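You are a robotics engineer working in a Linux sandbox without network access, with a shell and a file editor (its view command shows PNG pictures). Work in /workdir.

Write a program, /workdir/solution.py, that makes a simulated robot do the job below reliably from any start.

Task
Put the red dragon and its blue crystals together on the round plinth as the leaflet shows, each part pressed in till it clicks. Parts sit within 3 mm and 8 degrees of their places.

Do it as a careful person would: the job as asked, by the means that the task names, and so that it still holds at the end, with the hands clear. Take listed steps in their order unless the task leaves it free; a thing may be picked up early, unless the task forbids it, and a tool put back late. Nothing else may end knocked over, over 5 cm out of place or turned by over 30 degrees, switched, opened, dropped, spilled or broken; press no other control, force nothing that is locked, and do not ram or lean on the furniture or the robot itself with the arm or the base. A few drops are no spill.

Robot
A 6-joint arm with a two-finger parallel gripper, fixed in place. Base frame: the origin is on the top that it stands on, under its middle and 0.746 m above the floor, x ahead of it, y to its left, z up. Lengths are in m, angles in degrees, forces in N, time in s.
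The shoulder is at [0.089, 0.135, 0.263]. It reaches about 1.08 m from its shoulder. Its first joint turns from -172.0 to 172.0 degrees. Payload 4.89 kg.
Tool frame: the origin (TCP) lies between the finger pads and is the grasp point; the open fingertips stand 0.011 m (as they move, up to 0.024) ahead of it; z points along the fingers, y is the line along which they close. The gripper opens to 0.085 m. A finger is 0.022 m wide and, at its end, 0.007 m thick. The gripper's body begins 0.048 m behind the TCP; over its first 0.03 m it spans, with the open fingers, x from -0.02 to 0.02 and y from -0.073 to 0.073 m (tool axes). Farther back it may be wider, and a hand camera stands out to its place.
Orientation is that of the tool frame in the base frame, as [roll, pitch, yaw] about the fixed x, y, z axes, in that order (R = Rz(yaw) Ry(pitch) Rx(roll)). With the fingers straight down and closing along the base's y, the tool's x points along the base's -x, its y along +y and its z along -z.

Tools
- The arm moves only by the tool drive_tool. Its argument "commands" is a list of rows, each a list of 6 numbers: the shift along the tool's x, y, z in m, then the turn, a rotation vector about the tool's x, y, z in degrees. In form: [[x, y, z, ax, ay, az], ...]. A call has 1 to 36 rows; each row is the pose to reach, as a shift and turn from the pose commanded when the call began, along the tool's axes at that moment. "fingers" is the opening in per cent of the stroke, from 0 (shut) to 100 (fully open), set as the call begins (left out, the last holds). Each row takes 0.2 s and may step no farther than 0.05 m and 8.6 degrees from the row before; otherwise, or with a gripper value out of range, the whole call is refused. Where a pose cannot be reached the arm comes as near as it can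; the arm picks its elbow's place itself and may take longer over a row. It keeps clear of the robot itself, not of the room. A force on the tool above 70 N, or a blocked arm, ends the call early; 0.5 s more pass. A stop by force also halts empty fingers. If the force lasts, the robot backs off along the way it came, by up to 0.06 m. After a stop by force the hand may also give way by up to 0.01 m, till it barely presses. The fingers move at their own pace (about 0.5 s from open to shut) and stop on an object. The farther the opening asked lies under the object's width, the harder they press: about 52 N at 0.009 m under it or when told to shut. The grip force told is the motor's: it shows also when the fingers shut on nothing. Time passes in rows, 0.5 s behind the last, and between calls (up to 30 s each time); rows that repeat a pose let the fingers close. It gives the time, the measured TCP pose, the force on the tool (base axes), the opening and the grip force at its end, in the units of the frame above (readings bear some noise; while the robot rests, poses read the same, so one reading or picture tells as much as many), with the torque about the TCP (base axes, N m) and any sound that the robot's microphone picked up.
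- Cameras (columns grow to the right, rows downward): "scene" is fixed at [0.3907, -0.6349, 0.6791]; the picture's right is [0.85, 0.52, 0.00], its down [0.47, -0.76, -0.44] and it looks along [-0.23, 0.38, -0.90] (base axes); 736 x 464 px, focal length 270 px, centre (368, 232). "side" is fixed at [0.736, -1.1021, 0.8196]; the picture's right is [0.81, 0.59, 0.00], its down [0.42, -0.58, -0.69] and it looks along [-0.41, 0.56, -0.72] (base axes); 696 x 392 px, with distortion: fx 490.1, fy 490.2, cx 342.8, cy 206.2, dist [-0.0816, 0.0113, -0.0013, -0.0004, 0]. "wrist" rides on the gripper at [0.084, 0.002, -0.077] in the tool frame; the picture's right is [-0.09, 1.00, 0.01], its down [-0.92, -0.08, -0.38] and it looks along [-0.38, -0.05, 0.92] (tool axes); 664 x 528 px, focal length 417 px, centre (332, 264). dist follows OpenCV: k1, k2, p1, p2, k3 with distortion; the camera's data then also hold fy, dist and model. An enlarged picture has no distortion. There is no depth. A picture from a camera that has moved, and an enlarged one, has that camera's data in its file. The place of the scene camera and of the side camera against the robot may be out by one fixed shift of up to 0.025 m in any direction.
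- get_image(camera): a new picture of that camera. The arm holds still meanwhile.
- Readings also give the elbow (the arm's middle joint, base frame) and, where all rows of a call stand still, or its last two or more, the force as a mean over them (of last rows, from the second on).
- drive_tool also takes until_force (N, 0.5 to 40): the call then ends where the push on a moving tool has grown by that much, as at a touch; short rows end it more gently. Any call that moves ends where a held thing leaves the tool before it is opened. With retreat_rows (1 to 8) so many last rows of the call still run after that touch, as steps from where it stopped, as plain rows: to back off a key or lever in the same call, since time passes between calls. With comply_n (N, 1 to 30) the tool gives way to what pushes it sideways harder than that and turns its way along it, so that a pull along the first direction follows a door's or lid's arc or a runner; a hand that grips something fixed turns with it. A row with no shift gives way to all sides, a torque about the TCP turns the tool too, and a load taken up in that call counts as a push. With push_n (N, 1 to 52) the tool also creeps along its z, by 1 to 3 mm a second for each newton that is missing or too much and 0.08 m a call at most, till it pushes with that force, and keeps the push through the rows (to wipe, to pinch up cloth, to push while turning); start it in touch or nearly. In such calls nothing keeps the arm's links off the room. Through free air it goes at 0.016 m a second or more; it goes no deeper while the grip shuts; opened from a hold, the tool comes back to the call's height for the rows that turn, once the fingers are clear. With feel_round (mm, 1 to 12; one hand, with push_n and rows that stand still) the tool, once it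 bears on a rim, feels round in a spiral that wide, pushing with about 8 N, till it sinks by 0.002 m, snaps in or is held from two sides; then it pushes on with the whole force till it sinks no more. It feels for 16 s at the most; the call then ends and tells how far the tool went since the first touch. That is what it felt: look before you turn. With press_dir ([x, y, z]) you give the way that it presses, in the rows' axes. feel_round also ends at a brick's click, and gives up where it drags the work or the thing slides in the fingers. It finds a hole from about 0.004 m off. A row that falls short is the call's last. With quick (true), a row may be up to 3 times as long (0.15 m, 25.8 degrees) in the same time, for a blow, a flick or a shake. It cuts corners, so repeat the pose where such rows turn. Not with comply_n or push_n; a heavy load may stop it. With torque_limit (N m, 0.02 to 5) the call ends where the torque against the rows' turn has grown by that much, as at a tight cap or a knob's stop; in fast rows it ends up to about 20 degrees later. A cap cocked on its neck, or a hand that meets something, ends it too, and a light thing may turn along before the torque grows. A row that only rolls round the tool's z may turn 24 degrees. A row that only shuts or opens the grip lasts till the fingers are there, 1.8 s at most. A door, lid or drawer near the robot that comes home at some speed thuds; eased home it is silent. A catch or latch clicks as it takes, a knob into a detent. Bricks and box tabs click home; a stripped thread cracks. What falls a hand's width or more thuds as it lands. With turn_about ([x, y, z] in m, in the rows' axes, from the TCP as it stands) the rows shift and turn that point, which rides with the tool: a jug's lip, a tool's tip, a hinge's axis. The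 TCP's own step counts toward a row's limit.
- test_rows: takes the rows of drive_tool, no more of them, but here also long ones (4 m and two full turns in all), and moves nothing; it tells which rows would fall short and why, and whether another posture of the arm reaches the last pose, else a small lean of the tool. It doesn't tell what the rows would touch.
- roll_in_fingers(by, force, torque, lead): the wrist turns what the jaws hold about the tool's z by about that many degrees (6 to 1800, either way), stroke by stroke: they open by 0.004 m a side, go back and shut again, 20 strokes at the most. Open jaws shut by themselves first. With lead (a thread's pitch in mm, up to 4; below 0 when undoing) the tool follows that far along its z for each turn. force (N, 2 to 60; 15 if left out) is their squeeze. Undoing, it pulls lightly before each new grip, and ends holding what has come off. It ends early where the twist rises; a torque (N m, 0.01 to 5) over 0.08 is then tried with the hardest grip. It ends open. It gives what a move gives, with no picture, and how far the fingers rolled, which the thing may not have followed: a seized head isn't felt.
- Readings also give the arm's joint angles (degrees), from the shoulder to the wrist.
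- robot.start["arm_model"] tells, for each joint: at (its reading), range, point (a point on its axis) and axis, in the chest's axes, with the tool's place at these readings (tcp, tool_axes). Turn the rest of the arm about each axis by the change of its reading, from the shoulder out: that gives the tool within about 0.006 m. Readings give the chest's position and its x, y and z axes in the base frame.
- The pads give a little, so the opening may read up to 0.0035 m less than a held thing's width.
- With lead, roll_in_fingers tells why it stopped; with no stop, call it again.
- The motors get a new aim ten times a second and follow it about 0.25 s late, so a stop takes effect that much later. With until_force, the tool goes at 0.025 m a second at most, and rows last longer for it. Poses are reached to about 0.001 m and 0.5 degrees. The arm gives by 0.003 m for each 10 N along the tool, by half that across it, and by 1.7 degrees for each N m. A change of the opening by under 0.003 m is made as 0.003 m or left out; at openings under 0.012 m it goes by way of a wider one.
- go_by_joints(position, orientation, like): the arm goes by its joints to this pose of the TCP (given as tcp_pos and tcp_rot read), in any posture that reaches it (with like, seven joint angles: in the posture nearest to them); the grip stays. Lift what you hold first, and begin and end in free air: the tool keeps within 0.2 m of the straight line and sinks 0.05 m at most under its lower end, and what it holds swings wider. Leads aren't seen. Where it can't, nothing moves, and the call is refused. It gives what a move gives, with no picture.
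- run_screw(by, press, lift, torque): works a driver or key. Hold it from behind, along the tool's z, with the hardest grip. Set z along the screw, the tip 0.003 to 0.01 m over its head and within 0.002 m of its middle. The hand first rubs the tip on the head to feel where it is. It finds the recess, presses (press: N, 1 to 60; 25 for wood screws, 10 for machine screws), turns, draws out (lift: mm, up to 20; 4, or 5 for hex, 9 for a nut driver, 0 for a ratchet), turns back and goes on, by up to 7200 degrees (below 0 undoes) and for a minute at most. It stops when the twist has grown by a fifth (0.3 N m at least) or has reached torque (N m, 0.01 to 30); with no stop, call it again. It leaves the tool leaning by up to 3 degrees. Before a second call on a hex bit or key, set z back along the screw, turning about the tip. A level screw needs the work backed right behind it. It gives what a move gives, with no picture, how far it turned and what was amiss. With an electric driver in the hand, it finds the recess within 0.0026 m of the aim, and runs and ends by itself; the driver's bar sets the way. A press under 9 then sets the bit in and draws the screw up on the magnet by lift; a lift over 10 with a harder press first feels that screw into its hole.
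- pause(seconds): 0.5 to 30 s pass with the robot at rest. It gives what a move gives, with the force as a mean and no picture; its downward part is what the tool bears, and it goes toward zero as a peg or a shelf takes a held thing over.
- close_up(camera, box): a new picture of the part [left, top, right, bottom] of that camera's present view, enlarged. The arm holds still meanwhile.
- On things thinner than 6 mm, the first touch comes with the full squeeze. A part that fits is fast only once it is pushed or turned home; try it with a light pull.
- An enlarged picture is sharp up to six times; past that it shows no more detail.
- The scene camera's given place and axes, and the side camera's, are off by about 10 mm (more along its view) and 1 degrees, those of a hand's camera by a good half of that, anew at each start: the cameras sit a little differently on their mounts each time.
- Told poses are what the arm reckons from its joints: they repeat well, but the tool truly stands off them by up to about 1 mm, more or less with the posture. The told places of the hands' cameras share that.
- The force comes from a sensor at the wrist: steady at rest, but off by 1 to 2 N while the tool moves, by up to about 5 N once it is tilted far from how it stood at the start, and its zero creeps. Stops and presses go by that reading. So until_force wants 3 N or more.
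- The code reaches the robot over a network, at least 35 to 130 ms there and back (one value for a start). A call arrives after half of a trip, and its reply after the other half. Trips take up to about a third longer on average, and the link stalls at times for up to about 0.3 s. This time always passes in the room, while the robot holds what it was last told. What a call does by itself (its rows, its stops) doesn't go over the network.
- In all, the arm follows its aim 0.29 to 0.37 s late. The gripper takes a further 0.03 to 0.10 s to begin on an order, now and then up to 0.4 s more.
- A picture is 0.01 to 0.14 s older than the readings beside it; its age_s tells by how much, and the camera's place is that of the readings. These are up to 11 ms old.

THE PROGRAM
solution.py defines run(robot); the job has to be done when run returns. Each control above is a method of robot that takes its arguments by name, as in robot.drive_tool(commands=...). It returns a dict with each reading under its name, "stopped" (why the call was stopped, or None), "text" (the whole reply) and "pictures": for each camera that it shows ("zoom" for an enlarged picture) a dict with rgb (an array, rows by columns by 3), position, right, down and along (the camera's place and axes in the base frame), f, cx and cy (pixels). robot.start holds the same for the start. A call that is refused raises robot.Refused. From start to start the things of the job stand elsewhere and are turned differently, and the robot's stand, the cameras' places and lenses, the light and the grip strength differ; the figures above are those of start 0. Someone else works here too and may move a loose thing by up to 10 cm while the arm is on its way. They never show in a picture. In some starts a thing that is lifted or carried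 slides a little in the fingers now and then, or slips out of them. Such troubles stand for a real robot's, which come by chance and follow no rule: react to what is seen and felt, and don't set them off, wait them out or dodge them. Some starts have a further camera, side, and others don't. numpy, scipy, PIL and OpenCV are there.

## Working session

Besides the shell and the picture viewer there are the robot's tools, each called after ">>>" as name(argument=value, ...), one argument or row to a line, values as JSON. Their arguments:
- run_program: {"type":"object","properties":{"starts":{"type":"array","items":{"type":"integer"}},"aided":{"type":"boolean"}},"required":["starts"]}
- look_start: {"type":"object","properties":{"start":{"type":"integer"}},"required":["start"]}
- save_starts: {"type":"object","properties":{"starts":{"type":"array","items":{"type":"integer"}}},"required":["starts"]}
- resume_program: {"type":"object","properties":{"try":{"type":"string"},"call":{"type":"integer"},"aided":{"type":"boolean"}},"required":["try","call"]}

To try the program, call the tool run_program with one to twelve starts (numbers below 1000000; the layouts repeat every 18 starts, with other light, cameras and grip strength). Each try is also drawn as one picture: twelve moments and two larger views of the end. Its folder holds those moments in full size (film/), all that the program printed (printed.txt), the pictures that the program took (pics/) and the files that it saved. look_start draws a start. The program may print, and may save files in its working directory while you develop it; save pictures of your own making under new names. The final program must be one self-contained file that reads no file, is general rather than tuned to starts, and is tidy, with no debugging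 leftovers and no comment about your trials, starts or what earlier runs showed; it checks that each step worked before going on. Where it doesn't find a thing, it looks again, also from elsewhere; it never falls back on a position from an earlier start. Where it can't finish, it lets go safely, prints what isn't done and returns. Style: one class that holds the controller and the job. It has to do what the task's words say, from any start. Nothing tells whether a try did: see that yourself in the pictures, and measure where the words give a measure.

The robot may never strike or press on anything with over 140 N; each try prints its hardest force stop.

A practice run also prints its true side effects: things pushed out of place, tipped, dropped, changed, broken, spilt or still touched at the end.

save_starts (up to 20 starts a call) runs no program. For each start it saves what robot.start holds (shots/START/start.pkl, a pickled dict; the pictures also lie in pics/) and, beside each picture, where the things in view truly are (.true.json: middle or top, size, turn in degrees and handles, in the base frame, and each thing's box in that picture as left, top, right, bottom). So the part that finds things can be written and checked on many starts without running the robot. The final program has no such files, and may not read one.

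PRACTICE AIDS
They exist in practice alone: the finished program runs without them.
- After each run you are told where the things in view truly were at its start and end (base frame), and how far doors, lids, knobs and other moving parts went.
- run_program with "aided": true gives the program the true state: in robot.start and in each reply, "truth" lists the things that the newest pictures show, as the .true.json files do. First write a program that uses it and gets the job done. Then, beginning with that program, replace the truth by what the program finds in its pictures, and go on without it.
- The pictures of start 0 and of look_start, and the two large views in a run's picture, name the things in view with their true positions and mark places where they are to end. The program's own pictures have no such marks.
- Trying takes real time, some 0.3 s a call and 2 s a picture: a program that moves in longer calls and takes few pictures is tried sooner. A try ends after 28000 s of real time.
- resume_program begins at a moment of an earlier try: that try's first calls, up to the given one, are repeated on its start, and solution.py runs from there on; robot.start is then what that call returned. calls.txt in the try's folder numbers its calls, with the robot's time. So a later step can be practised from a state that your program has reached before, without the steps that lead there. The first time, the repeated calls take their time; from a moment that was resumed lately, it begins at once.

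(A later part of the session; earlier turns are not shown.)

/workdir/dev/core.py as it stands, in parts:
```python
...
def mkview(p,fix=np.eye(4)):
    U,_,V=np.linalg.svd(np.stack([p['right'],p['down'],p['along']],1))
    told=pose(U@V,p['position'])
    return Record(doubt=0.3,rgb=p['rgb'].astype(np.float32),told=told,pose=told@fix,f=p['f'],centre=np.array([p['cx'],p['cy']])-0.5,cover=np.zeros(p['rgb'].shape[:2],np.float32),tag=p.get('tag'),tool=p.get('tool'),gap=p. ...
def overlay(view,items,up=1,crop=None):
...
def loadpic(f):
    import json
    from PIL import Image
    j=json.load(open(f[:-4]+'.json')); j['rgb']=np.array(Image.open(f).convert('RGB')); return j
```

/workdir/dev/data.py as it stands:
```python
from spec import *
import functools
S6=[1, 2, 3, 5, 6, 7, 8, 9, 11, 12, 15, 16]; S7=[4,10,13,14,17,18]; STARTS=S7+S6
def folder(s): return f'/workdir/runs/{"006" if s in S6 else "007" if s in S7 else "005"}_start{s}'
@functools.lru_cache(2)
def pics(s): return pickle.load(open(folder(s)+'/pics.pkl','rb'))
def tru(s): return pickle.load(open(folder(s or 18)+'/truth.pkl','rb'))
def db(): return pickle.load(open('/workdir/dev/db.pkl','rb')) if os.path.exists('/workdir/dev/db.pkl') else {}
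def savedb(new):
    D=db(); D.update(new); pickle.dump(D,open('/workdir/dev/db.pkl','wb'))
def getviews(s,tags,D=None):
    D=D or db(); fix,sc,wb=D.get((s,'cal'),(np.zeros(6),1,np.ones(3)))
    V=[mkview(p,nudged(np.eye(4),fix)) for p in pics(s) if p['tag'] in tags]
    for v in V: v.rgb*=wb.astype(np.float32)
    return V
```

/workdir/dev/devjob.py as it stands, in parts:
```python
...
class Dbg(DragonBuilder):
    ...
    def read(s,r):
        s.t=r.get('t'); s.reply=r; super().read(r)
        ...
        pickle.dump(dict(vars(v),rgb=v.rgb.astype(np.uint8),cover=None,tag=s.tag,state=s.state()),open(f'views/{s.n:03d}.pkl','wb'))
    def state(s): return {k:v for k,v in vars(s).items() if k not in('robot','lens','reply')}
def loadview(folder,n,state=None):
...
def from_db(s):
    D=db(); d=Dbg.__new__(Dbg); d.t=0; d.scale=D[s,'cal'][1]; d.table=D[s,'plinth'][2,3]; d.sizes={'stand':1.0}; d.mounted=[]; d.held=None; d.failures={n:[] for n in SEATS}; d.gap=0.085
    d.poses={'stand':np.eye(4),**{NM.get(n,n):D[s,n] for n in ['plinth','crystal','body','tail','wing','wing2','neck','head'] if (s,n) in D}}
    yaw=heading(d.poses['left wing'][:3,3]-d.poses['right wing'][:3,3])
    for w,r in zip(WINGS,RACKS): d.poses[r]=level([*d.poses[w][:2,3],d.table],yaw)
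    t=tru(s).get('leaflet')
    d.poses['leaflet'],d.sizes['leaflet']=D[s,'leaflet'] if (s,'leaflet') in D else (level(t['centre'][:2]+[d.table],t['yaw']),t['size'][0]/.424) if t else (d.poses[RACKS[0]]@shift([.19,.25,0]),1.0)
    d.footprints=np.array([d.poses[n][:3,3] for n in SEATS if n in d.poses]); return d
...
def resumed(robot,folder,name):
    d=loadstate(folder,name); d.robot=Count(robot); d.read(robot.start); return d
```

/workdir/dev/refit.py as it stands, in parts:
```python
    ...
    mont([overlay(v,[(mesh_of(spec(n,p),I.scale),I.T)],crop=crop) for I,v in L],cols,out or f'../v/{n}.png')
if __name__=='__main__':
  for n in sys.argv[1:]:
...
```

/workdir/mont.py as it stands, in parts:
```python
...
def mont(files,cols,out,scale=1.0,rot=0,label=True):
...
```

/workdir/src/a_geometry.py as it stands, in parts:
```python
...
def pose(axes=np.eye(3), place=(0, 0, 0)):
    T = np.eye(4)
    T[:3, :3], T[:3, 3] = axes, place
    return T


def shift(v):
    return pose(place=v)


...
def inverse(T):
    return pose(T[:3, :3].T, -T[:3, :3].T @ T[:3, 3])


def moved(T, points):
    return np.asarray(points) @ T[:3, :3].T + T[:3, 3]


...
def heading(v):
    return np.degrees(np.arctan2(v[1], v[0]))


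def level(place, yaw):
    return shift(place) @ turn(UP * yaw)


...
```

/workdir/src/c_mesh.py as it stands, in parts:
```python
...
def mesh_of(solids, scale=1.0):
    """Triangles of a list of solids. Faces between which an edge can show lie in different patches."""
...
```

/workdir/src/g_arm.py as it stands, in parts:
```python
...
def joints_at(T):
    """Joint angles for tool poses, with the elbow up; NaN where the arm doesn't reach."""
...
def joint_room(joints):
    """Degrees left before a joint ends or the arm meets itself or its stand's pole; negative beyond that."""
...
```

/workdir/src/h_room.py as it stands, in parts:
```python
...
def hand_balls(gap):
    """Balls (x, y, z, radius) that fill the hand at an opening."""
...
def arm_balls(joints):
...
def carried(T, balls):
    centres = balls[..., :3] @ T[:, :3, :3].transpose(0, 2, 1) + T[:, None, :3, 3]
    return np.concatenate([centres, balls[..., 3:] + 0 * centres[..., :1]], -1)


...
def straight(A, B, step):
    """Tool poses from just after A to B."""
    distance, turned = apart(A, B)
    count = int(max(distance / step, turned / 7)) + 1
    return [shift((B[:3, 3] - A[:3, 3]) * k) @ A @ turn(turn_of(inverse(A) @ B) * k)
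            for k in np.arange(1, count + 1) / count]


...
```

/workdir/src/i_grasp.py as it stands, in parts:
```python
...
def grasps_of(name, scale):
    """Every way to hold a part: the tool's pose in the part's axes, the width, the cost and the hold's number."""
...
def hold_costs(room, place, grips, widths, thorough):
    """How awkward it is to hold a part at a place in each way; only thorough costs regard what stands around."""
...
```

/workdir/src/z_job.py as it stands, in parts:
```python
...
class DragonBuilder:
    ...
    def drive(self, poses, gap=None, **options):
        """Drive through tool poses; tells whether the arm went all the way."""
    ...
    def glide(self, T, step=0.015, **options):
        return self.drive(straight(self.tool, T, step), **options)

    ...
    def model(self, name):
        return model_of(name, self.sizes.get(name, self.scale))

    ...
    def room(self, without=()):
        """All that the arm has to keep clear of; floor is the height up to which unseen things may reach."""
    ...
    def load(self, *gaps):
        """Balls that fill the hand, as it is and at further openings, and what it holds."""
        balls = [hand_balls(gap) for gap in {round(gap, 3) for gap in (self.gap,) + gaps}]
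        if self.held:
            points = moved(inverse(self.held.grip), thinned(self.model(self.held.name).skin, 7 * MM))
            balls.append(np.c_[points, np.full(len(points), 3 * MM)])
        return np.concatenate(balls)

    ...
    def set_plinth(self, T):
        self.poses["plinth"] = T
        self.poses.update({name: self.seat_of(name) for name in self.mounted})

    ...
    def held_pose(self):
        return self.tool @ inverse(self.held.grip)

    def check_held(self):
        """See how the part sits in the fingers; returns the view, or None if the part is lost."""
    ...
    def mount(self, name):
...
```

View /workdir/v/a.png

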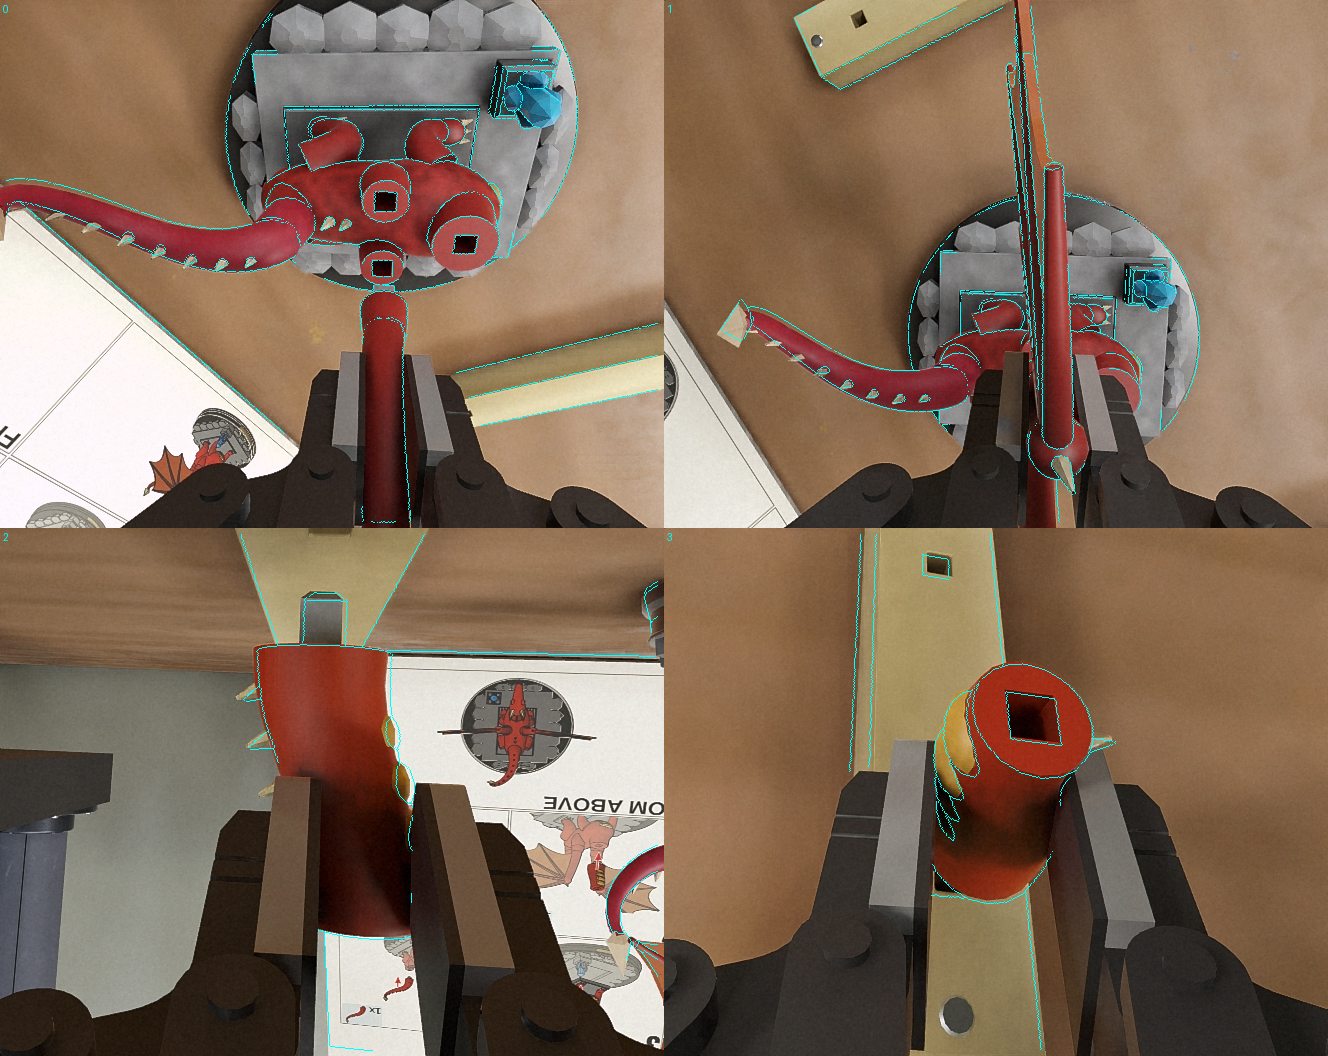

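```bash
cd /workdir && grep checkpoint runs/018_start5/log.txt && cat > solution.py <<'E'
import sys; sys.path.insert(0,'/workdir/dev')
from devjob import *
class X(Dbg):
    def lower(s,place):
        R=place.pose[:3,:3]; log=s.log; s.log=lambda *a:None
        at=lambda: (moved(inverse(place.pose), s.held_pose()[:3, 3]) / MM).round(2)
        for off in [(x,0) for x in (-1.5,-1,-.5,0,.5,1.5,2,2.5,3)]+[(1,y) for y in (-2,-1.5,-1,1,1.5,2)]:
            T=place.pose@shift(np.r_[off,0]*MM)@s.held.grip
            s.glide(shift(UP*(place.depth+0.003))@T); s.glide(shift(UP*(place.depth+0.002))@T); rest=s.force; a0=at()
            s.drive(straight(s.tool,shift(-UP*0.006)@s.tool,0.001)); print(off,a0,at(),((s.force-rest)@R).round(1))
            s.glide(shift(UP*0.007)@s.tool)
        for off,w in [((-.5,0),3),((1,2),3),((-1.5,-1.5),4),((4,1),5)]:
            T=place.pose@shift(np.r_[off,0]*MM)@s.held.grip
            s.glide(shift(UP*(place.depth+0.003))@T); s.glide(shift(UP*(place.depth+0.001))@T); rest=s.force; t=s.t
            r=s.robot.drive_tool(commands=[[0]*6]*10,push_n=9,feel_round=w,press_dir=(-s.tool[2,:3]).tolist()); s.read(r)
            print('feel',off,at(),((s.force-rest)@R).round(1),round(s.t-t,1),r['stopped'],[l for l in r['text'].split('\n') if 'touch' in l or 'heard' in l or 'feel' in l])
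            s.glide(shift(UP*0.012)@s.tool,0.003); s.log=log; s.check_held(); s.log=lambda *a:None
        raise RuntimeError('done')
def run(robot):
    d=resumed(robot,'018_start5','left wing'); d.__class__=X
    try: d.mount('left wing')
    except RuntimeError as e: print(e)
E
```

```text
[120s c22 p26] === checkpoint crystal call 80
[177s c25 p34] === checkpoint body call 123
[293s c32 p48] === checkpoint tail call 212
[402s c41 p60] === checkpoint right wing call 289
[465s c43 p68] === checkpoint left wing call 341
[550s c46 p76] === checkpoint neck call 416
[794s c55 p102] === checkpoint head call 616
```

>>> resume_program(
  try="018_start5",
  call=341,
  aided=true,
)

```text
start 5: the program crashed; ended at 580 s after 86 calls; force stops 0; side effects: drake wing r is still touched; picture: runs/019_start5/film.png
truly, at the start (base frame, m): dragon plinth middle [0.196, -0.56, 0.009], turned 63.0 degrees; crystal cluster middle [0.283, -0.328, 0.006], turned -108.0 degrees; dragon body middle [0.257, -0.838, 0.02], turned 70.0 degrees; dragon tail middle [0.382, -0.713, 0.016], turned 8.0 degrees; dragon wing middle [0.166, -0.794, 0.06], turned 89.0 degrees; dragon wing middle [0.177, -0.319, 0.06], turned 89.0 degrees; dragon neck middle [0.43, -0.496, 0.006], turned -114.0 degrees; dragon head middle [0.436, -0.308, 0.005], turned 42.0 degrees; leaflet middle [-0.1, -0.598, 0.139], turned 95.0 degrees
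truly, at the end (base frame, m): dragon plinth middle [0.196, -0.559, 0.009], turned 63.0 degrees; crystal cluster middle [0.253, -0.549, 0.038], turned -27.0 degrees; dragon body middle [0.189, -0.556, 0.049], turned 63.0 degrees; dragon tail middle [0.143, -0.516, 0.099], turned 62.0 degrees; dragon wing middle [0.161, -0.608, 0.122], turned 61.0 degrees; dragon wing middle [0.215, -0.501, 0.134], turned 65.0 degrees; dragon neck middle [0.43, -0.496, 0.006], turned -114.0 degrees; dragon head middle [0.436, -0.308, 0.005], turned 42.0 degrees; leaflet middle [-0.1, -0.598, 0.139], turned 95.0 degrees
1] [-0.8  0.2  0.5]
(1.5, 0) [ 1.62 -0.05 11.01] [1.06 0.13 6.11] [-2.5  0.1  1.2]
(2, 0) [ 2.18 -0.1  12.41] [ 1.49 -0.32  6.12] [-2.4 -0.4 -0.1]
(2.5, 0) [ 2.18  0.04 11.5 ] [ 1.62 -0.01  6.01] [-2.   0.7  1.1]
(3, 0) [ 3.07 -0.19 11.7 ] [ 1.95 -0.32  6.51] [-3.5  0.6  1.6]
(1, -2) [ 0.49 -2.06 12.41] [ 0.39 -1.97  9.6 ] [ 2.1  1.4 11.6]
(1, -1.5) [ 0.93 -1.34 10.72] [ 0.91 -0.98  8.61] [ 3.2  1.4 11.3]
(1, -1) [ 1.47 -1.7  11.  ] [ 0.8  -1.09  8.8 ] [1.3 2.  7.9]
(1, 1) [ 2.23  0.7  11.3 ] [1.06 1.72 9.4 ] [ 2.4  1.  10.9]
(1, 1.5) [ 1.12  1.25 10.8 ] [0.84 0.39 8.6 ] [ 1.5 -2.6  8. ]
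(1, 2) [ 2.05  1.56 11.8 ] [1.64 1.65 9.3 ] [ 2.   1.3 11.3]
feel (-0.5, 0) [ 0.8  -0.21  1.2 ] [-0.3  1.   1.5] 5.4 stopped in row 10: it sank and bears again, or is held from two sides; the commanded pose is now the measured one ['the tool went since the first touch: [0.0005, 0.0012, -0.0083]']
Traceback (most recent call last):
  File "solution.py", line 21, in run
    try: d.mount('left wing')
         ~~~~~~~^^^^^^^^^^^^^
  File "/workdir/src/z_job.py", line 593, in mount
    self.transfer(name)
    ~~~~~~~~~~~~~^^^^^^
  File "/workdir/src/z_job.py", line 568, in transfer
    if place and (place.on == "table" or self.aim(place, view)) and self.lower(place):
                                                                    ~~~~~~~~~~^^^^^^^
  File "solution.py", line 17, in lower
    s.glide(shift(UP*0.012)@s.tool,0.003); s.log=log; s.check_held(); s.log=lambda *a:None
                                                      ~~~~~~~~~~~~^^
  File "/workdir/src/z_job.py", line 457, in check_held
    views = self.covered([self.look(moved(T, shape.middle), shape.radius + 0.012)], [name])
                          ~~~~~~~~~^^^^^^^^^^^^^^^^^^^^^^^^^^^^^^^^^^^^^^^^^^^^^^
  File "/workdir/src/z_job.py", line 101, in look
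    self.keep(view)  #DEV
    ~~~~~~~~~^^^^^^
  File "/workdir/dev/devjob.py", line 11, in keep
    pickle.dump(dict(vars(v),rgb=v.rgb.astype(np.uint8),cover=None,tag=s.tag,state=s.state()),open(f'views/{s.n:03d}.pkl','wb'))
    ~~~~~~~~~~~^^^^^^^^^^^^^^^^^^^^^^^^^^^^^^^^^^^^^^^^^^^^^^^^^^^^^^^^^^^^^^^^^^^^^^^^^^^^^^^^^^^^^^^^^^^^^^^^^^^^^^^^^^^^^^^^^
_pickle.PicklingError: Can't pickle <class '<run_path>.X'>: import of module '<run_path>' failed
```

```bash
cd /workdir && grep -v stopped runs/019_start5/printed.txt | sed -n 7,17p | cut -c1-150; python3 - <<'E'
import re
s=open('/workdir/dev/devjob.py').read()
s=s.replace("if k not in('robot','lens','reply')","if k not in('robot','lens','reply','log')")
open('/workdir/dev/devjob.py','w').write(s)
s=open('/workdir/solution.py').read()
s=s.replace("for off in [(x,0) for x in (-1.5,-1,-.5,0,.5,1.5,2,2.5,3)]+[(1,y) for y in (-2,-1.5,-1,1,1.5,2)]:","for off in []:")
s=s.replace("[((-.5,0),3),((1,2),3),((-1.5,-1.5),4),((4,1),5)]","[((1,2),3),((1,-2.5),3),((-1.5,-1.5),4),((-2.5,0),5),((4.5,2),5),((1,4),3)]")
open('/workdir/solution.py','w').write(s)
E
```

```text
[490s c3 p73] in hand 0.945 [ 0.1 -0.2  0.2] [-0.3 -0.4 -0. ] sd [0.4 0.3 0.5 0.1 0.4 0.1] gap 12.4
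[494s c3 p73] carried to plinth 0.436 up [0. 0. 1.] tilt 14.701
[494s c3 p74] in hand 0.89 [ 0.1  0.2 -0.3] [ 0.1 -0.1  0. ] sd [0.4 0.3 0.5 0.1 0.4 0.1] gap 12.4
[494s c3 p74] aim 0.669 [ 0.138  0.484 -0.055] 0.173
(-1.5, 0) [-2.05 -0.76 11.41] [-2.16 -0.81  9.9 ] [ 3.   1.2 10.7]
(-1, 0) [-1.16  0.13 12.21] [-0.28  0.12  8.6 ] [2.8 0.8 7.5]
(-0.5, 0) [-0.4   0.25 11.61] [-0.   -0.15  8.4 ] [2.3 1.6 8.4]
(0, 0) [ 0.14 -0.45 10.81] [ 0.23 -0.11  5.31] [ 0.3 -0.3  0.3]
(0.5, 0) [ 0.14  0.44 11.21] [0.46 0.31 5.61] [-0.8  0.2  0.5]
(1.5, 0) [ 1.62 -0.05 11.01] [1.06 0.13 6.11] [-2.5  0.1  1.2]
(2, 0) [ 2.18 -0.1  12.41] [ 1.49 -0.32  6.12] [-2.4 -0.4 -0.1]
```

>>> resume_program(
  try="018_start5",
  call=341,
  aided=true,
)

```text
start 5: the program ran to its end; ended at 553 s after 51 calls; force stops 0; side effects: drake wing r is still touched; picture: runs/020_start5/film.png
truly, at the start (base frame, m): dragon plinth middle [0.196, -0.56, 0.009], turned 63.0 degrees; crystal cluster middle [0.283, -0.328, 0.006], turned -108.0 degrees; dragon body middle [0.257, -0.838, 0.02], turned 70.0 degrees; dragon tail middle [0.382, -0.713, 0.016], turned 8.0 degrees; dragon wing middle [0.166, -0.794, 0.06], turned 89.0 degrees; dragon wing middle [0.177, -0.319, 0.06], turned 89.0 degrees; dragon neck middle [0.43, -0.496, 0.006], turned -114.0 degrees; dragon head middle [0.436, -0.308, 0.005], turned 42.0 degrees; leaflet middle [-0.1, -0.598, 0.139], turned 95.0 degrees
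truly, at the end (base frame, m): dragon plinth middle [0.196, -0.559, 0.009], turned 63.0 degrees; crystal cluster middle [0.253, -0.55, 0.038], turned -27.0 degrees; dragon body middle [0.189, -0.556, 0.049], turned 63.0 degrees; dragon tail middle [0.143, -0.516, 0.099], turned 62.0 degrees; dragon wing middle [0.161, -0.608, 0.122], turned 61.0 degrees; dragon wing middle [0.215, -0.502, 0.135], turned 65.0 degrees; dragon neck middle [0.43, -0.496, 0.006], turned -114.0 degrees; dragon head middle [0.436, -0.308, 0.005], turned 42.0 degrees; leaflet middle [-0.1, -0.598, 0.139], turned 95.0 degrees
 ((4.5, 0.8, 39), (0, 1, 0), 12.3) z [ 0.258  0.    -0.966] tilt 12.625
[483s c2 p72] pregrasp 0.906 [0.091 0.082 0.211]
[488s c2 p72] gripped 12.4 11.131 [ 3.4 -0.6  0.5]
[490s c3 p73] in hand 0.932 [0.2 0.2 0.1] [-0.6 -0.7 -0.1] sd [0.4 0.3 0.4 0.1 0.4 0.1] gap 12.4
[494s c3 p73] carried to plinth 0.425 up [0. 0. 1.] tilt 14.517
[494s c3 p74] in hand 0.884 [ 0.2 -0.1  0.2] [ 0.1 -0.  -0.1] sd [0.4 0.3 0.5 0.1 0.4 0.1] gap 12.4
[494s c3 p74] aim 0.658 [ 0.11   0.426 -0.017] 0.285
feel (1, 2) [ 0.73 -0.04  1.72] [-0.1  0.3  1.4] 3.5 stopped in row 10: it sank and bears again, or is held from two sides; the commanded pose is now the measured one ['the tool went since the first touch: [0.0017, -0.0009, -0.0085]']
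[502s c3 p75] in hand 0.917 [-0.4  0.2 -0. ] [ 0.3  0.8 -0.1] sd [0.4 0.3 0.5 0.1 0.4 0.1] gap 12.4
feel (1, -2.5) [ 0.35 -0.17  1.7 ] [-0.4  0.6  0.7] 8.1 stopped in row 10: it sank and bears again, or is held from two sides; the commanded pose is now the measured one ['the tool went since the first touch: [-0.002, 0.0006, -0.008]']
[513s c3 p76] in hand 0.928 [-0.5  0.2  0.1] [0.1 0.4 0. ] sd [0.4 0.3 0.4 0.1 0.4 0.1] gap 12.4
feel (-1.5, -1.5) [ 0.43 -0.03  3.6 ] [-0.2  2.1  1.1] 7.2 stopped in row 10: it sank and bears again, or is held from two sides; the commanded pose is now the measured one ['the tool went since the first touch: [0.0005, 0.0019, -0.0061]']
[524s c3 p77] in hand 0.912 [-0.  -0.2  0.1] [-0.4  0.7 -0.1] sd [0.4 0.3 0.5 0.1 0.5 0.1] gap 12.4
feel (-2.5, 0) [1.08 0.2  1.05] [0.1 1.4 1.9] 5.2 stopped in row 10: it sank and bears again, or is held from two sides; the commanded pose is now the measured one ['the tool went since the first touch: [0.0011, 0.0024, -0.0083]']
[534s c3 p78] in hand 0.933 [-0.3 -0.2  0.2] [-0.1  1.2 -0.4] sd [0.4 0.3 0.5 0.1 0.5 0.1] gap 12.4
feel (4.5, 2) [ 1.11 -0.21  1.28] [-0.1  0.5  0.8] 6.1 stopped in row 10: it sank and bears again, or is held from two sides; the commanded pose is now the measured one ['the tool went since the first touch: [-0.0002, -0.0035, -0.0084]']
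[544s c3 p79] in hand 0.926 [-0.6  0.4  0.3] [ 0.3  0.4 -0.2] sd [0.4 0.3 0.4 0.1 0.4 0.1] gap 12.4
feel (1, 4) [0.37 0.18 1.34] [-0.7  0.5  1.5] 5.6 stopped in row 10: it sank and bears again, or is held from two sides; the commanded pose is now the measured one ['the tool went since the first touch: [0.0037, -0.0016, -0.0084]']
[553s c3 p80] in hand 0.916 [-0.   0.   0.3] [ 0.1  0.4 -0.2] sd [0.4 0.3 0.4 0.1 0.4 0.1] gap 12.4
done
```

```bash
cd /workdir/dev && ls ../runs/017_start2 ../runs/017_start2/views | head -50 | tr '\n' ' '; ls ../shots | tr '\n' ' '; python3 - <<'E'
from devjob import *
import glob
fs=[glob.glob(f'/workdir/shots/{s}/pics/*scene.png')[0] for s in (2,3,4,13,11,8)]
from PIL import Image
ims=[np.array(Image.open(f).convert('RGB'))[20:464,60:660] for f in fs]
mont(ims,3,'/workdir/v/a.png',1.0)
for s in (2,3,4,13,11):
    d=from_db(s); print(s,{n:(T[:3,3]*1000).round().astype(int).tolist() for n,T in d.poses.items() if n!='stand'})
E
```

```text
../runs/017_start2: c.pkl calls.txt film film.png pics printed.txt solution.py views  ../runs/017_start2/views: 001.pkl 002.pkl 003.pkl 004.pkl 005.pkl 0 1 10 11 12 13 14 15 16 17 18 19 2 20 21 3 36 37 4 42 47 5 6 7 8 9 2 {'plinth': [484, -227, -2], 'crystal': [235, -197, 8], 'body': [851, -366, 28], 'tail': [652, -363, 8], 'right wing': [666, -425, 22], 'left wing': [375, -181, 21], 'neck': [609, -25, 9], 'head': [704, -151, 6], 'right rack': [666, -425, -2], 'left rack': [375, -181, -2], 'leaflet': [376, -511, -4]}
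3 {'plinth': [553, 218, -9], 'crystal': [296, 132, 1], 'body': [974, 364, 20], 'tail': [823, 67, 13], 'right wing': [753, 154, 14], 'left wing': [374, 178, 15], 'neck': [531, 379, 2], 'head': [344, 258, 0], 'right rack': [753, 154, -9], 'left rack': [374, 178, -9], 'leaflet': [607, -113, -3]}
4 {'plinth': [50, -567, -3], 'crystal': [-9, -229, 7], 'body': [246, -727, 27], 'tail': [240, -494, 7], 'right wing': [48, -778, 21], 'left wing': [60, -399, 21], 'neck': [177, -334, 8], 'head': [218, -212, 5], 'right rack': [48, -778, -3], 'left rack': [60, -399, -3], 'leaflet': [-216, -563, -4]}
13 {'plinth': [237, -605, -3], 'crystal': [32, -351, 7], 'body': [70, -800, 29], 'tail': [186, -949, 7], 'right wing': [117, -790, 22], 'left wing': [111, -409, 22], 'neck': [63, -648, 9], 'head': [271, -465, 6], 'right rack': [117, -790, -3], 'left rack': [111, -409, -3], 'leaflet': [-137, -736, -3]}
11 {'plinth': [43, 569, -10], 'body': [122, 898, 20], 'tail': [52, 845, 3], 'right wing': [192, 784, 13], 'left wing': [188, 404, 13], 'neck': [136, 333, 1], 'head': [254, 425, -1], 'right rack': [192, 784, -10], 'left rack': [188, 404, -10], 'leaflet': [436, 557, -4]}
```

View /workdir/v/a.png

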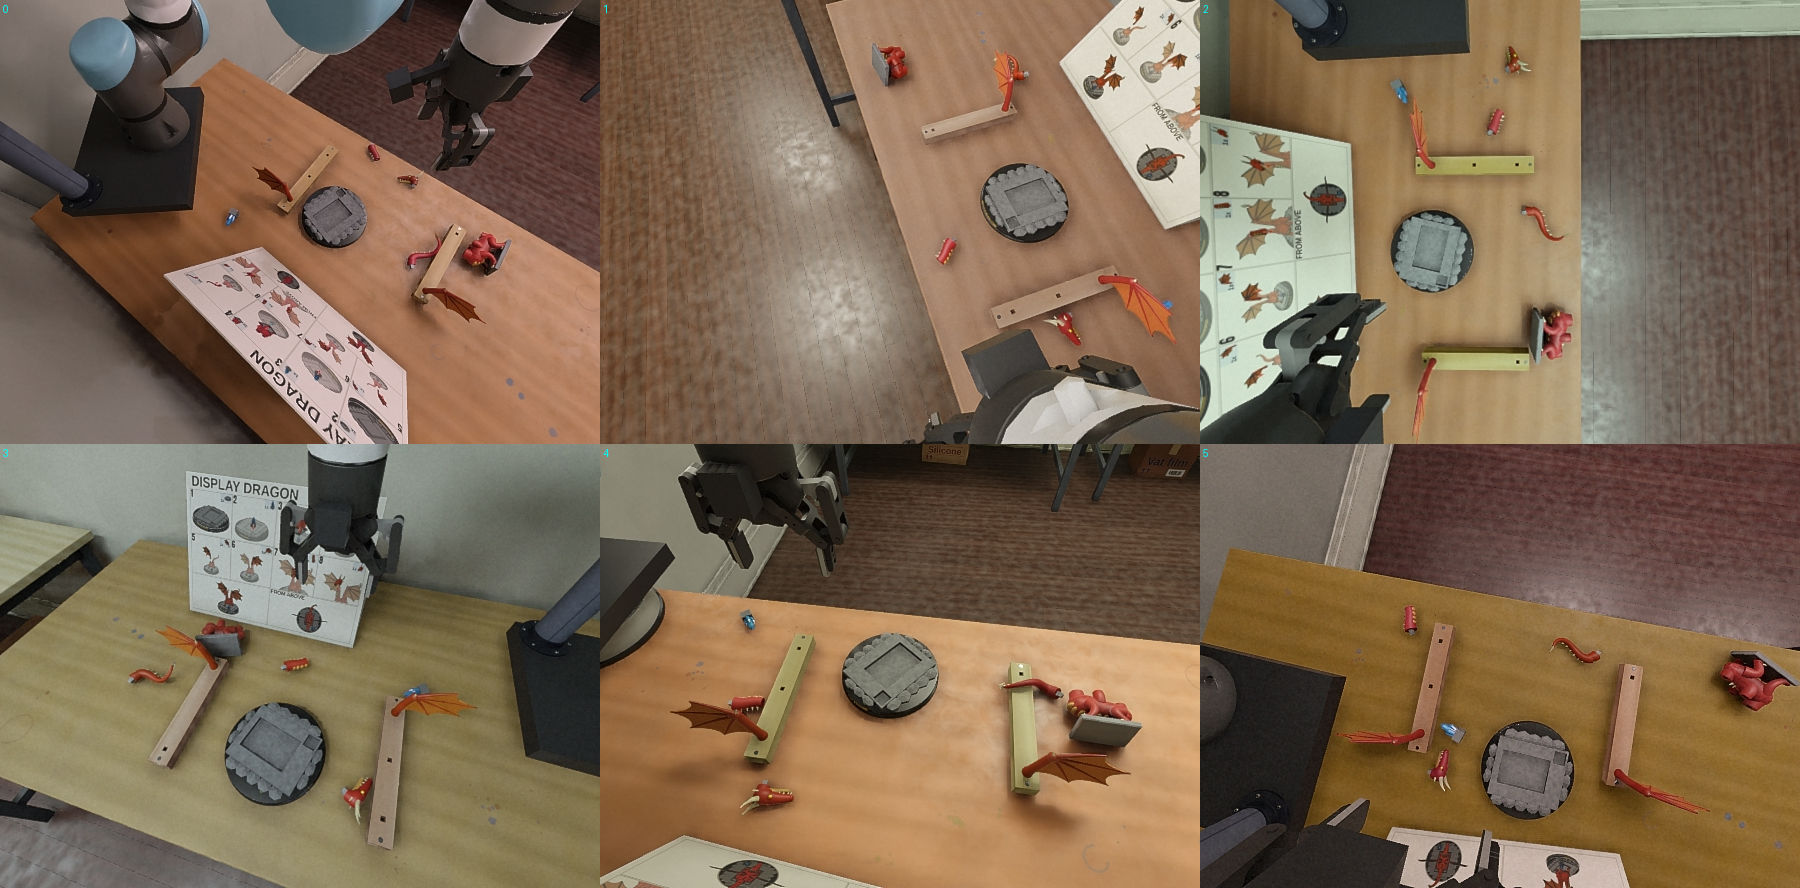

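```bash
cd /workdir/dev && cat > t16.py <<'E'
from devjob import *
def why(d,n,place=None):
    G=grasps_of(n,d.scale); T=(d.poses[n] if place is None else place)@G.pose; room=d.room([n])
    j=joints_at(T); ok=(T[:,2,2]<0.1); s=f'{n}: {len(T)} down {ok.sum()}'
    low=np.array([ (lambda b:(t[2,:3]@b[:,:3].T-b[:,3]).min()+t[2,3]-room.table)(hand_balls(w+PLAY)) for t,w in zip(T,G.width)])
    ok&=low>MM; s+=f' table {ok.sum()}'; ok&=joint_room(j)>3; s+=f' joints {ok.sum()}'
    idx=np.flatnonzero(ok); res={}
    for o in d.poses:
        if o==n: continue
        tree=cKDTree(moved(d.poses[o],d.model(o).skin))
        def dist(b): return (tree.query(b[...,:3],distance_upper_bound=.1)[0]-b[...,3]).min(-1)
        h=np.array([dist(carried(T[k:k+1],hand_balls(G.width[k]+PLAY))[0]) for k in idx]); a=dist(arm_balls(j[idx]))
        if (h<MM).any(): res['hand-'+o]=h
        if (a<MM).any(): res['arm-'+o]=a
    print(s,{k:int((v<MM).sum()) for k,v in res.items()})
    if res:
        m=np.min(list(res.values()),0); print('   best clear',np.sort(m)[::-1][:5]*1000,'thorough ok',np.isfinite(hold_costs(room,d.poses[n],G.pose,G.width,True)).sum(), 'joints',j[idx[m.argmax()]].round())
if __name__=='__main__':
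  for s,n in ((2,'crystal'),(3,'crystal'),(4,'crystal'),(13,'crystal'),(4,'left wing'),(11,'tail')):
    d=from_db(s); d.mounted=list(SEATS)[:list(SEATS).index(n)]; d.set_plinth(d.poses['plinth']); print(s,end=' '); why(d,n)
E
python3 t16.py; python3 - <<'E'
from devjob import *
import glob
ims=[]
for s,c in ((2,(0,0)),(4,(0,40)),(0,(0,200))):
    v=mkview(loadpic(glob.glob(f'/workdir/shots/{s}/pics/*scene.png')[0]))
    ims.append(overlay(v,[(mesh_of(SOLIDS['stand']),np.eye(4))],2)[2*c[0]:2*c[0]+500,2*c[1]:2*c[1]+620])
mont(ims,3,'/workdir/v/a.png',0.8)
E
```

```text
2 crystal: 2304 down 1776 table 174 joints 40 {'arm-leaflet': 24}
   best clear [26.2098 26.2098 24.6037 24.6037 22.897 ] thorough ok 0 joints [-94.  17. 149. 139.  79.  21.]
3 crystal: 2304 down 1776 table 200 joints 32 {'hand-left wing': 32}
   best clear [-6.0781 -6.2602 -6.6192 -6.6385 -6.8968] thorough ok 0 joints [ 40.  39. 134. 129. 137. -37.]
4 crystal: 2304 down 1776 table 182 joints 1 {'hand-left wing': 1, 'arm-left wing': 1}
   best clear [-42.0186] thorough ok 0 joints [-104.   37.  127.  111.  122.  -21.]
13 crystal: 2304 down 1776 table 224 joints 56 {'hand-left wing': 56, 'hand-left rack': 9}
   best clear [-6.6046 -6.7803 -6.8353 -6.9822 -7.4175] thorough ok 0 joints [-94.  44. 107.  97. 119. -20.]
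4 left wing: 1440 down 620 table 452 joints 84 {'hand-plinth': 18, 'arm-plinth': 14, 'hand-crystal': 5, 'arm-crystal': 23, 'hand-body': 54, 'arm-body': 41, 'hand-tail': 66, 'arm-tail': 34, 'hand-right wing': 66, 'arm-right wing': 66, 'hand-left rack': 20}
   best clear [-2.5306 -2.5306 -2.7757 -2.8463 -2.8463] thorough ok 0 joints [-90.  30. 138. 167. 119. -86.]
11 tail: 12978 down 8198 table 3963 joints 2549 {'hand-plinth': 56, 'arm-plinth': 189, 'hand-body': 45, 'arm-body': 465, 'hand-right wing': 126, 'arm-right wing': 153, 'arm-left wing': 14, 'arm-head': 46, 'hand-right rack': 2146, 'arm-left rack': 26, 'arm-leaflet': 34, 'arm-crystal': 296}
   best clear [23.5083 23.5083 22.5101 22.2094 22.2094] thorough ok 345 joints [  77.   71.   38.   99.   77. -157.]
```

View /workdir/v/a.png

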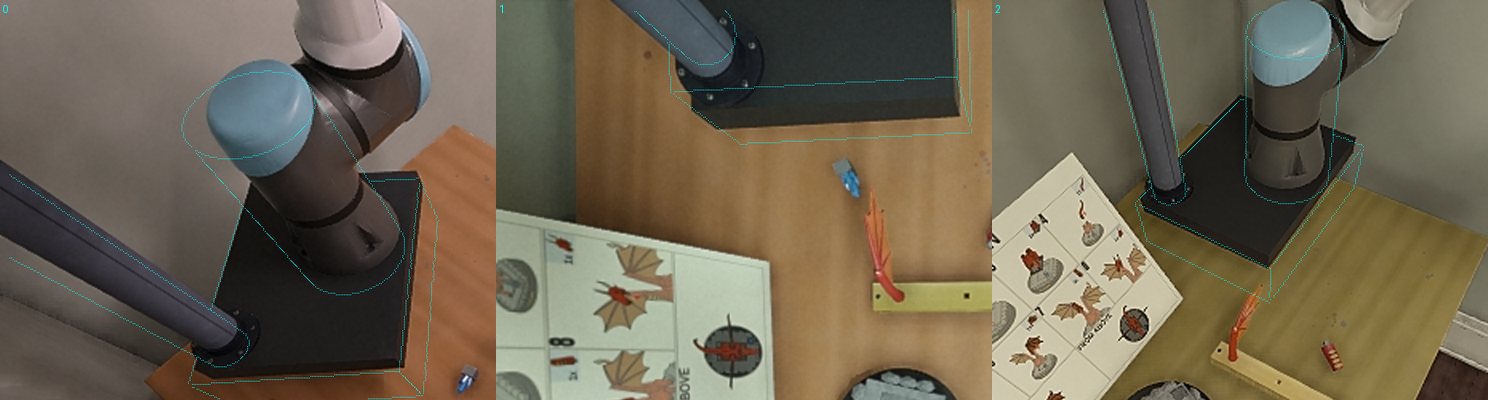

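```bash
cd /workdir/dev && python3 - <<'E'
import pickle,glob,numpy as np
s=pickle.load(open('/workdir/shots/4/start.pkl','rb'))
m=s['arm_model']
for j in (m['joints'] if 'joints' in m else m): print(j)
for k in range(18):
    s=pickle.load(open(f'/workdir/shots/{k}/start.pkl','rb')); print(k,s['tcp_pos'],s['joint angles'] if 'joint angles' in s else [x for x in s if 'joint' in x])
E
grep -l test_rows ../runs/*/solution.py *.py; cat e1.py; python3 - <<'E'
from devjob import *
D=db()
for s in range(1,19):
    if (s,'wing') in D and (s,'wing2') in D:
        a,b=D[s,'wing'][:3,3],D[s,'wing2'][:3,3]; B=level((a+b)/2,heading(b-a)); Bi=inverse(B)
        print(s,((a+b)/2*1000)[:2].round(),round(heading(b-a)),{n[:2]:(moved(Bi,D[s,n][:3,3])[:2]*1000).round().astype(int).tolist() for n in ['plinth','crystal','body','tail','neck','head'] if (s,n) in D},round(heading((Bi@D[s,'plinth'])[:,0])))
E
```

```text
at
range
point
axis
slides
tcp
tool_axes
0 [0.7491, -0.0095, 0.1553] [-12.1, 35.7, 0.0, 86.9, 122.6, 90.0, -12.1]
1 [0.0703, -0.5883, 0.2682] [-102.2, 15.7, 0.0, 98.7, 114.5, 90.0, -102.2]
2 [0.5986, -0.2405, 0.3277] [-37.2, 13.2, 0.0, 92.7, 105.9, 90.0, -37.2]
3 [0.3411, 0.4607, 0.2487] [44.2, 10.9, 0.0, 108.0, 118.8, 90.0, 44.1]
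4 [0.0782, -0.6262, 0.2749] [-100.7, 20.3, 0.0, 91.4, 111.7, 90.0, -100.6]
5 [0.0934, -0.6398, 0.3031] [-98.9, 21.0, 0.0, 86.0, 107.0, 90.1, -98.8]
6 [0.5923, -0.031, 0.3386] [-17.9, 5.2, 0.0, 100.4, 105.7, 90.0, -17.9]
7 [0.5413, -0.2902, 0.247] [-44.9, 13.8, 0.0, 104.7, 118.5, 90.0, -44.9]
8 [0.0949, -0.4613, 0.3216] [-102.5, -4.0, 0.0, 112.3, 108.4, 90.0, -102.5]
9 [0.3114, -0.4424, 0.2783] [-75.6, 4.9, 0.0, 110.2, 115.0, 90.0, -75.6]
10 [0.7357, -0.0655, 0.156] [-16.9, 34.4, 0.0, 89.0, 123.5, 90.0, -16.9]
11 [0.0809, 0.469, 0.2557] [70.8, 0.9, 0.0, 118.1, 119.1, 90.0, 70.9]
12 [0.4404, -0.3489, 0.2783] [-57.6, 5.9, 0.0, 109.1, 115.0, 90.0, -57.6]
13 [0.0699, -0.555, 0.2652] [-103.0, 11.7, 0.0, 104.3, 116.0, 90.0, -102.9]
14 [0.7255, -0.0927, 0.1551] [-19.4, 33.4, 0.0, 90.8, 124.2, 90.0, -19.4]
15 [0.3019, -0.3666, 0.2724] [-74.4, -4.6, 0.0, 120.7, 116.2, 90.0, -74.3]
16 [0.3575, -0.429, 0.3148] [-70.1, 4.7, 0.0, 104.7, 109.4, 90.0, -70.1]
17 [0.1466, -0.5851, 0.3091] [-94.7, 14.2, 0.0, 94.2, 108.4, 90.0, -94.7]
../runs/012_start18/solution.py
import sys; sys.path.insert(0,'/workdir/dev')
from exp import *
def run(robot):
    d=X(robot); s=18; D=db(); sc=D[s,'cal'][1]; P=D[s,'plinth']
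    C=max((D[s,'crystal']@turn(90*k*UP) for k in range(4)),key=lambda T:T[2,1])
    G=grasp([0,-0.0005,0.0195],[0,-1,-1],[1,0,0],0.021)
    d.over(C@G,fingers=42); d.line(shift(UP*0.03)@C@G); d.line(C@G,step=0.005,until_force=5); d.say('at'); d.shot('cr')
    d.grip(0); d.say('grip'); d.up(0.15); d.say('up'); d.shot('cr')
    S=min((P@shift(np.array([37.73,-51.33,27.5])*MM*sc)@turn(90*k*UP) for k in range(4)),key=lambda S:apart(S@G,d.T)[1])
    d.over(S@G); d.line(shift(UP*0.02)@S@G); d.line(shift(UP*0.003)@S@G); d.say('above'); d.shot('cr')
    for k in range(16):
        d.up(-0.001); d.say(k,'click' in d.r['text'])
        if d.r['wrist_force'][2]>35: break
    d.shot('cr'); d.grip(0.035); d.say('open'); d.shot('cr'); d.up(0.1); d.shot('cr')
    B=D[s,'body']; G=grasp(np.array([11,-2.1,64.5])*MM*sc,[-1,0,-0.9],[0,1,0],0.017)
    d.over(B@G,fingers=30); d.line(B@G@shift([0,0,-0.03])); d.shot('bo'); d.line(B@G,step=0.005,until_force=5); d.say('at'); d.shot('bo')
    d.grip(0); d.say('grip'); d.shot('bo'); d.up(0.15); d.say('up'); d.shot('bo')
    S=P@shift(np.array([0,8.42,27.5])*MM*sc)
    d.over(S@G,0.25); d.line(shift(UP*0.06)@S@G); d.shot('bo'); d.line(shift(UP*0.003)@S@G); d.say('above'); d.shot('bo')
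    for k in range(16):
        d.up(-0.001); d.say(k,'click' in d.r['text'])
        if d.r['wrist_force'][2]>35: break
    d.shot('bo'); d.grip(0.026); d.say('open'); d.shot('bo'); d.line(d.T@shift([0,0,-0.05])); d.shot('bo'); d.up(0.1)
    d.save()
1 [ 363. -393.] 129 {'pl': [-89, -143], 'cr': [88, -107], 'bo': [-331, -177], 'ta': [-297, -59], 'ne': [68, 75], 'he': [4, 63]} -24
2 [ 520. -303.] 140 {'pl': [77, -35], 'cr': [287, 102], 'bo': [-294, -164], 'ta': [-140, -39], 'ne': [111, -271], 'he': [-43, -234]} -17
3 [563. 166.] 176 {'pl': [14, -52], 'cr': [265, 51], 'bo': [-397, -223], 'ta': [-265, 83], 'ne': [46, -211], 'he': [225, -78]} 2
4 [  54. -588.] 88 {'pl': [22, 4], 'cr': [358, 74], 'bo': [-132, -196], 'ta': [100, -183], 'ne': [258, -115], 'he': [381, -152]} -103
5 [ 173. -557.] 89 {'pl': [-2, -22], 'cr': [210, -97], 'bo': [-312, -81], 'ta': [-191, -203], 'ne': [66, -271], 'he': [245, -242]} -25
6 [583.  65.] 177 {'pl': [37, -96], 'cr': [201, -275], 'bo': [-214, 133], 'ta': [-241, -103], 'ne': [267, -199], 'he': [163, 85]} -22
7 [ 433. -391.] -50 {'pl': [26, -17], 'cr': [286, -114], 'bo': [-231, 126], 'ta': [-246, -158], 'ne': [246, 51], 'he': [392, -152]} -11
10 [ 135. -579.] 87 {'pl': [31, -154], 'cr': [98, 4], 'bo': [-252, -73], 'ta': [-158, 106], 'ne': [-65, -3], 'he': [-143, -275]} -74
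11 [190. 594.] -91 {'pl': [27, -146], 'bo': [-303, -71], 'ta': [-249, -141], 'ne': [262, -51], 'he': [168, 66]} 142
12 [ 204. -523.] 93 {'pl': [27, -97], 'cr': [338, -223], 'bo': [-319, -131], 'ta': [-228, -229], 'ne': [296, -246], 'he': [111, -235]} 166
13 [ 114. -600.] 91 {'pl': [-7, -124], 'cr': [250, 77], 'bo': [-200, 46], 'ta': [-351, -67], 'ne': [-48, 51], 'he': [132, -160]} 75
14 [ 137. -568.] 94 {'pl': [12, -71], 'cr': [356, -109], 'bo': [-310, -49], 'ta': [-208, -244], 'ne': [35, 42], 'he': [-62, -198]} 8
17 [  94. -583.] 86 {'pl': [-55, -144], 'cr': [130, 127], 'bo': [-290, -121], 'ta': [-269, -293], 'ne': [35, 62], 'he': [86, -161]} -117
18 [ 173. -564.] 90 {'pl': [27, 24], 'cr': [79, -193], 'bo': [-280, -217], 'ta': [-117, -302], 'ne': [299, -126], 'he': [81, -283]} 68
```

```bash
cd /workdir/dev && python3 - <<'E'
import pickle,glob,numpy as np
s=pickle.load(open('/workdir/shots/4/start.pkl','rb'))
m=s['arm_model']
print(m['range']); print(m['axis'])
E
cat ../runs/012_start18/solution.py; cut -c1-260 ../runs/012_start18/printed.txt | head -40; grep -l go_by_joints ../runs/*/solution.py *.py
```

```text
[[-170.0, 170.0], [-95.0, 112.0], [0.0, 0.0], [2.0, 164.0], [-66.0, 273.0], [-170.0, 170.0], [-175.0, 175.0]]
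[[0.0, 0.0, 1.0], [0.9827, -0.1852, 0.0], [0.0, 0.0, 0.0], [0.9827, -0.1852, 0.0], [-0.9827, 0.1852, 0.0], [0.1852, 0.9827, -0.0003], [0.0002, -0.0003, -1.0]]
import sys,re; sys.path.insert(0,'/workdir/dev')
from exp import *
def run(robot):
    d=X(robot); f=open('map.txt','w')
    def sweep(q0,j,to,n=28):
        q1=np.array(q0,float); q1[j]=to
        Q=np.r_[np.linspace(joints_at(d.T),q0,7)[1:],np.linspace(q0,q1,n)]; I=inverse(d.T)
        r=robot.test_rows(commands=[list(map(float,np.r_[(I@T)[:3,3],turn_of(I@T)])) for T in arm_at(Q)[0]])
        m=re.search(r'row (\d+): ([^;]*)',r['text'])
        print(q0,j,(Q[int(m[1])-1].round(),m[2]) if m else 'free',file=f); return r
    d.up(0.15); d.go(arm_at(np.array([-70,15,100,120,90,0.]))[0])
    for q2,q3 in [(-12,130),(0,120),(12,122),(30,135),(30,100),(45,100),(60,60),(75,30)]:
        r=sweep([-95,q2,q3,120,90,0],0,-149)
    print(r['text'][:700],r.keys())
    for q5 in (20,50,90,130,160):
        for q6 in (0,90,170):
            sweep([-70,15,80,120,q5,q6],3,270); sweep([-70,15,80,80,q5,q6],3,-60)
    for q6 in (0,90,-90,170):
        for q4 in (60,180):
            sweep([-70,15,80,q4,90,q6],4,5); sweep([-70,15,80,q4,90,q6],4,169)
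    for q2 in (0,20,40): sweep([-70,q2,120,150,90,0],2,165)
    d.go(arm_at(np.array([-30,15,100,120,90,0.]))[0])
    sweep([40,20,100,120,90,0],0,169); f.close()
every row is in reach dict_keys(['stopped', 'text', 'every row is in reach', 'truth', 'pictures'])
../runs/002_start0/solution.py
../runs/003_start0/solution.py
base.py
```

```bash
cd /workdir/dev && sed 's/  */ /g; s/array//; s/\.,/,/g' ../runs/012_start18/map.txt | cut -c1-130 | (head -9; tail -4); cut -c1-200 ../runs/012_start18/map.txt | tail -4; grep -n -B2 -A8 go_by_joints base.py | cut -c1-200; grep -i -h -A3 -e refus -e joints ../runs/00[23]_start0/printed.txt | cut -c1-300 | head -20
```

```text
[-95, -12, 130, 120, 90, 0] 0 (([-107, -12, 130, 120, 90, 0.]), "the arm would meet the robot's body")
[-95, 0, 120, 120, 90, 0] 0 (([-115, 0, 120, 120, 90, 0.]), "the arm would meet the robot's body")
[-95, 12, 122, 120, 90, 0] 0 (([-115, 12, 122, 120, 90, 0.]), "the arm would meet the robot's body")
[-95, 30, 135, 120, 90, 0] 0 (([-111, 30, 135, 120, 90, 0.]), "the arm would meet the robot's body")
[-95, 30, 100, 120, 90, 0] 0 (([-113, 30, 100, 120, 90, 0.]), "the arm would meet the robot's body")
[-95, 45, 100, 120, 90, 0] 0 (([-123, 45, 100, 120, 90, 0.]), "the arm would meet the robot's body")
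[-95, 60, 60, 120, 90, 0] 0 free
[-95, 75, 30, 120, 90, 0] 0 free
[-70, 15, 80, 120, 20, 0] 3 free
[-70, 0, 120, 150, 90, 0] 2 (array([-70.,   0., 160., 150.,  90.,   0.]), "the arm would meet the robot's body")
[-70, 20, 120, 150, 90, 0] 2 (array([-70.,  20., 160., 150.,  90.,   0.]), "the arm would meet the robot's body")
[-70, 40, 120, 150, 90, 0] 2 (array([-70.,  40., 160., 150.,  90.,   0.]), "the arm would meet the robot's body")
[40, 20, 100, 120, 90, 0] 0 (array([126.,  20., 100., 120.,  90.,   0.]), "the arm would meet the robot's body")
55-        q=ik(T)
56-        s.cmd=T.copy()
57:        return s.take(s.robot.go_by_joints(position=list(map(float,T[:3,3])),orientation=list(map(float,Rot.from_matrix(T[:3,:3]).as_euler('xyz',degrees=True))),like=list(map(float,np.insert(q,2,0)
58-    def zoom(s,c,rad,tag='',camera='wrist'):
59-        p0=s.robot.start['pictures'][camera]; H,W=p0['rgb'].shape[:2]
60-        C=s.T@s.cam if camera=='wrist' else cam_pose(p0)
61-        x=app(inv(C),c); u=x[:2]/x[2]*p0['f']+[p0['cx'],p0['cy']]; h=np.clip(rad*p0['f']/x[2],H/12,H/2); w=h*W/H
62-        u=np.clip(u,[w,h],[W-w,H-h])
63-        p=s.robot.close_up(camera=camera,box=[int(round(b)) for b in (u[0]-w,u[1]-h,u[0]+w,u[1]+h)])['pictures']['zoom']
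64-        p=dict(p,tag=tag,tool=s.T.copy(),camera=camera,gap=s.r['finger_gap'],q=s.q.copy()); s.pics.append(p); return p
65-    def shot(s,tag='',camera='wrist'):
['Refused', 'start']
1.80 times; it has an f, cx and cy of its own
{'position': array([ 0.736 , -1.1021,  0.8196]), 'right': array([0.8082, 0.5888, 0.    ]), 'down': array([ 0.4241, -0.5821, -0.6937]), 'along': array([-0.4085,  0.5607, -0.7202]), 'f': 882.9, 'cx': 603.0, 'cy': 345.3, 'age_s': 0.066, 'rgb': (390, 696, 3)}
t: 3.9
--
joints allow a turn about the tool's z of: [60.0, -280.0]
chest position: [-0.0001, -0.0001, 0.2632]
chest axes: [[1.0, 0.0001, 0.0], [-0.0001, 1.0, 0.0], [0.0, 0.0, 1.0]]
dict_keys(['stopped', 'text', 't', 'tcp_pos', 'tcp_rot', 'wrist_force', 'moment', 'finger_gap', 'gripper_force', 'joint angles', 'elbow', "joints allow a turn about the tool's z of", 'chest position', 'chest axes', 'truth', 'pictures']) dict_keys([])
taken
[{'name': 'dragon plinth', 'centre': [0.149, -0.537, 0.008], 'size': [0.178, 0.178, 0.029], 'yaw': 158.0, 'tilt': 0, 'foot_top_z': [-0.006, 0.023]}, {'name': 'crystal cluster', 'centre': [0.377, -0.507, 0.005], 'size': [0.022, 0.022, 0.05], 'yaw': 117.0, 'tilt': 89, 'foot_top_z': [-0.006, 0.016]}, {
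{'position': array([ 0.3621, -0.5407,  0.3245]), 'right': array([-0.0884, -0.9954,  0.0391]), 'down': array([-0.6051,  0.0849,  0.7916]), 'along': array([-0.7912,  0.0463, -0.6098]), 'f': 834.5, 'cx': 664.0, 'cy': 528.0, 'age_s': 0.037, 'rgb': (528, 664, 3)}
```

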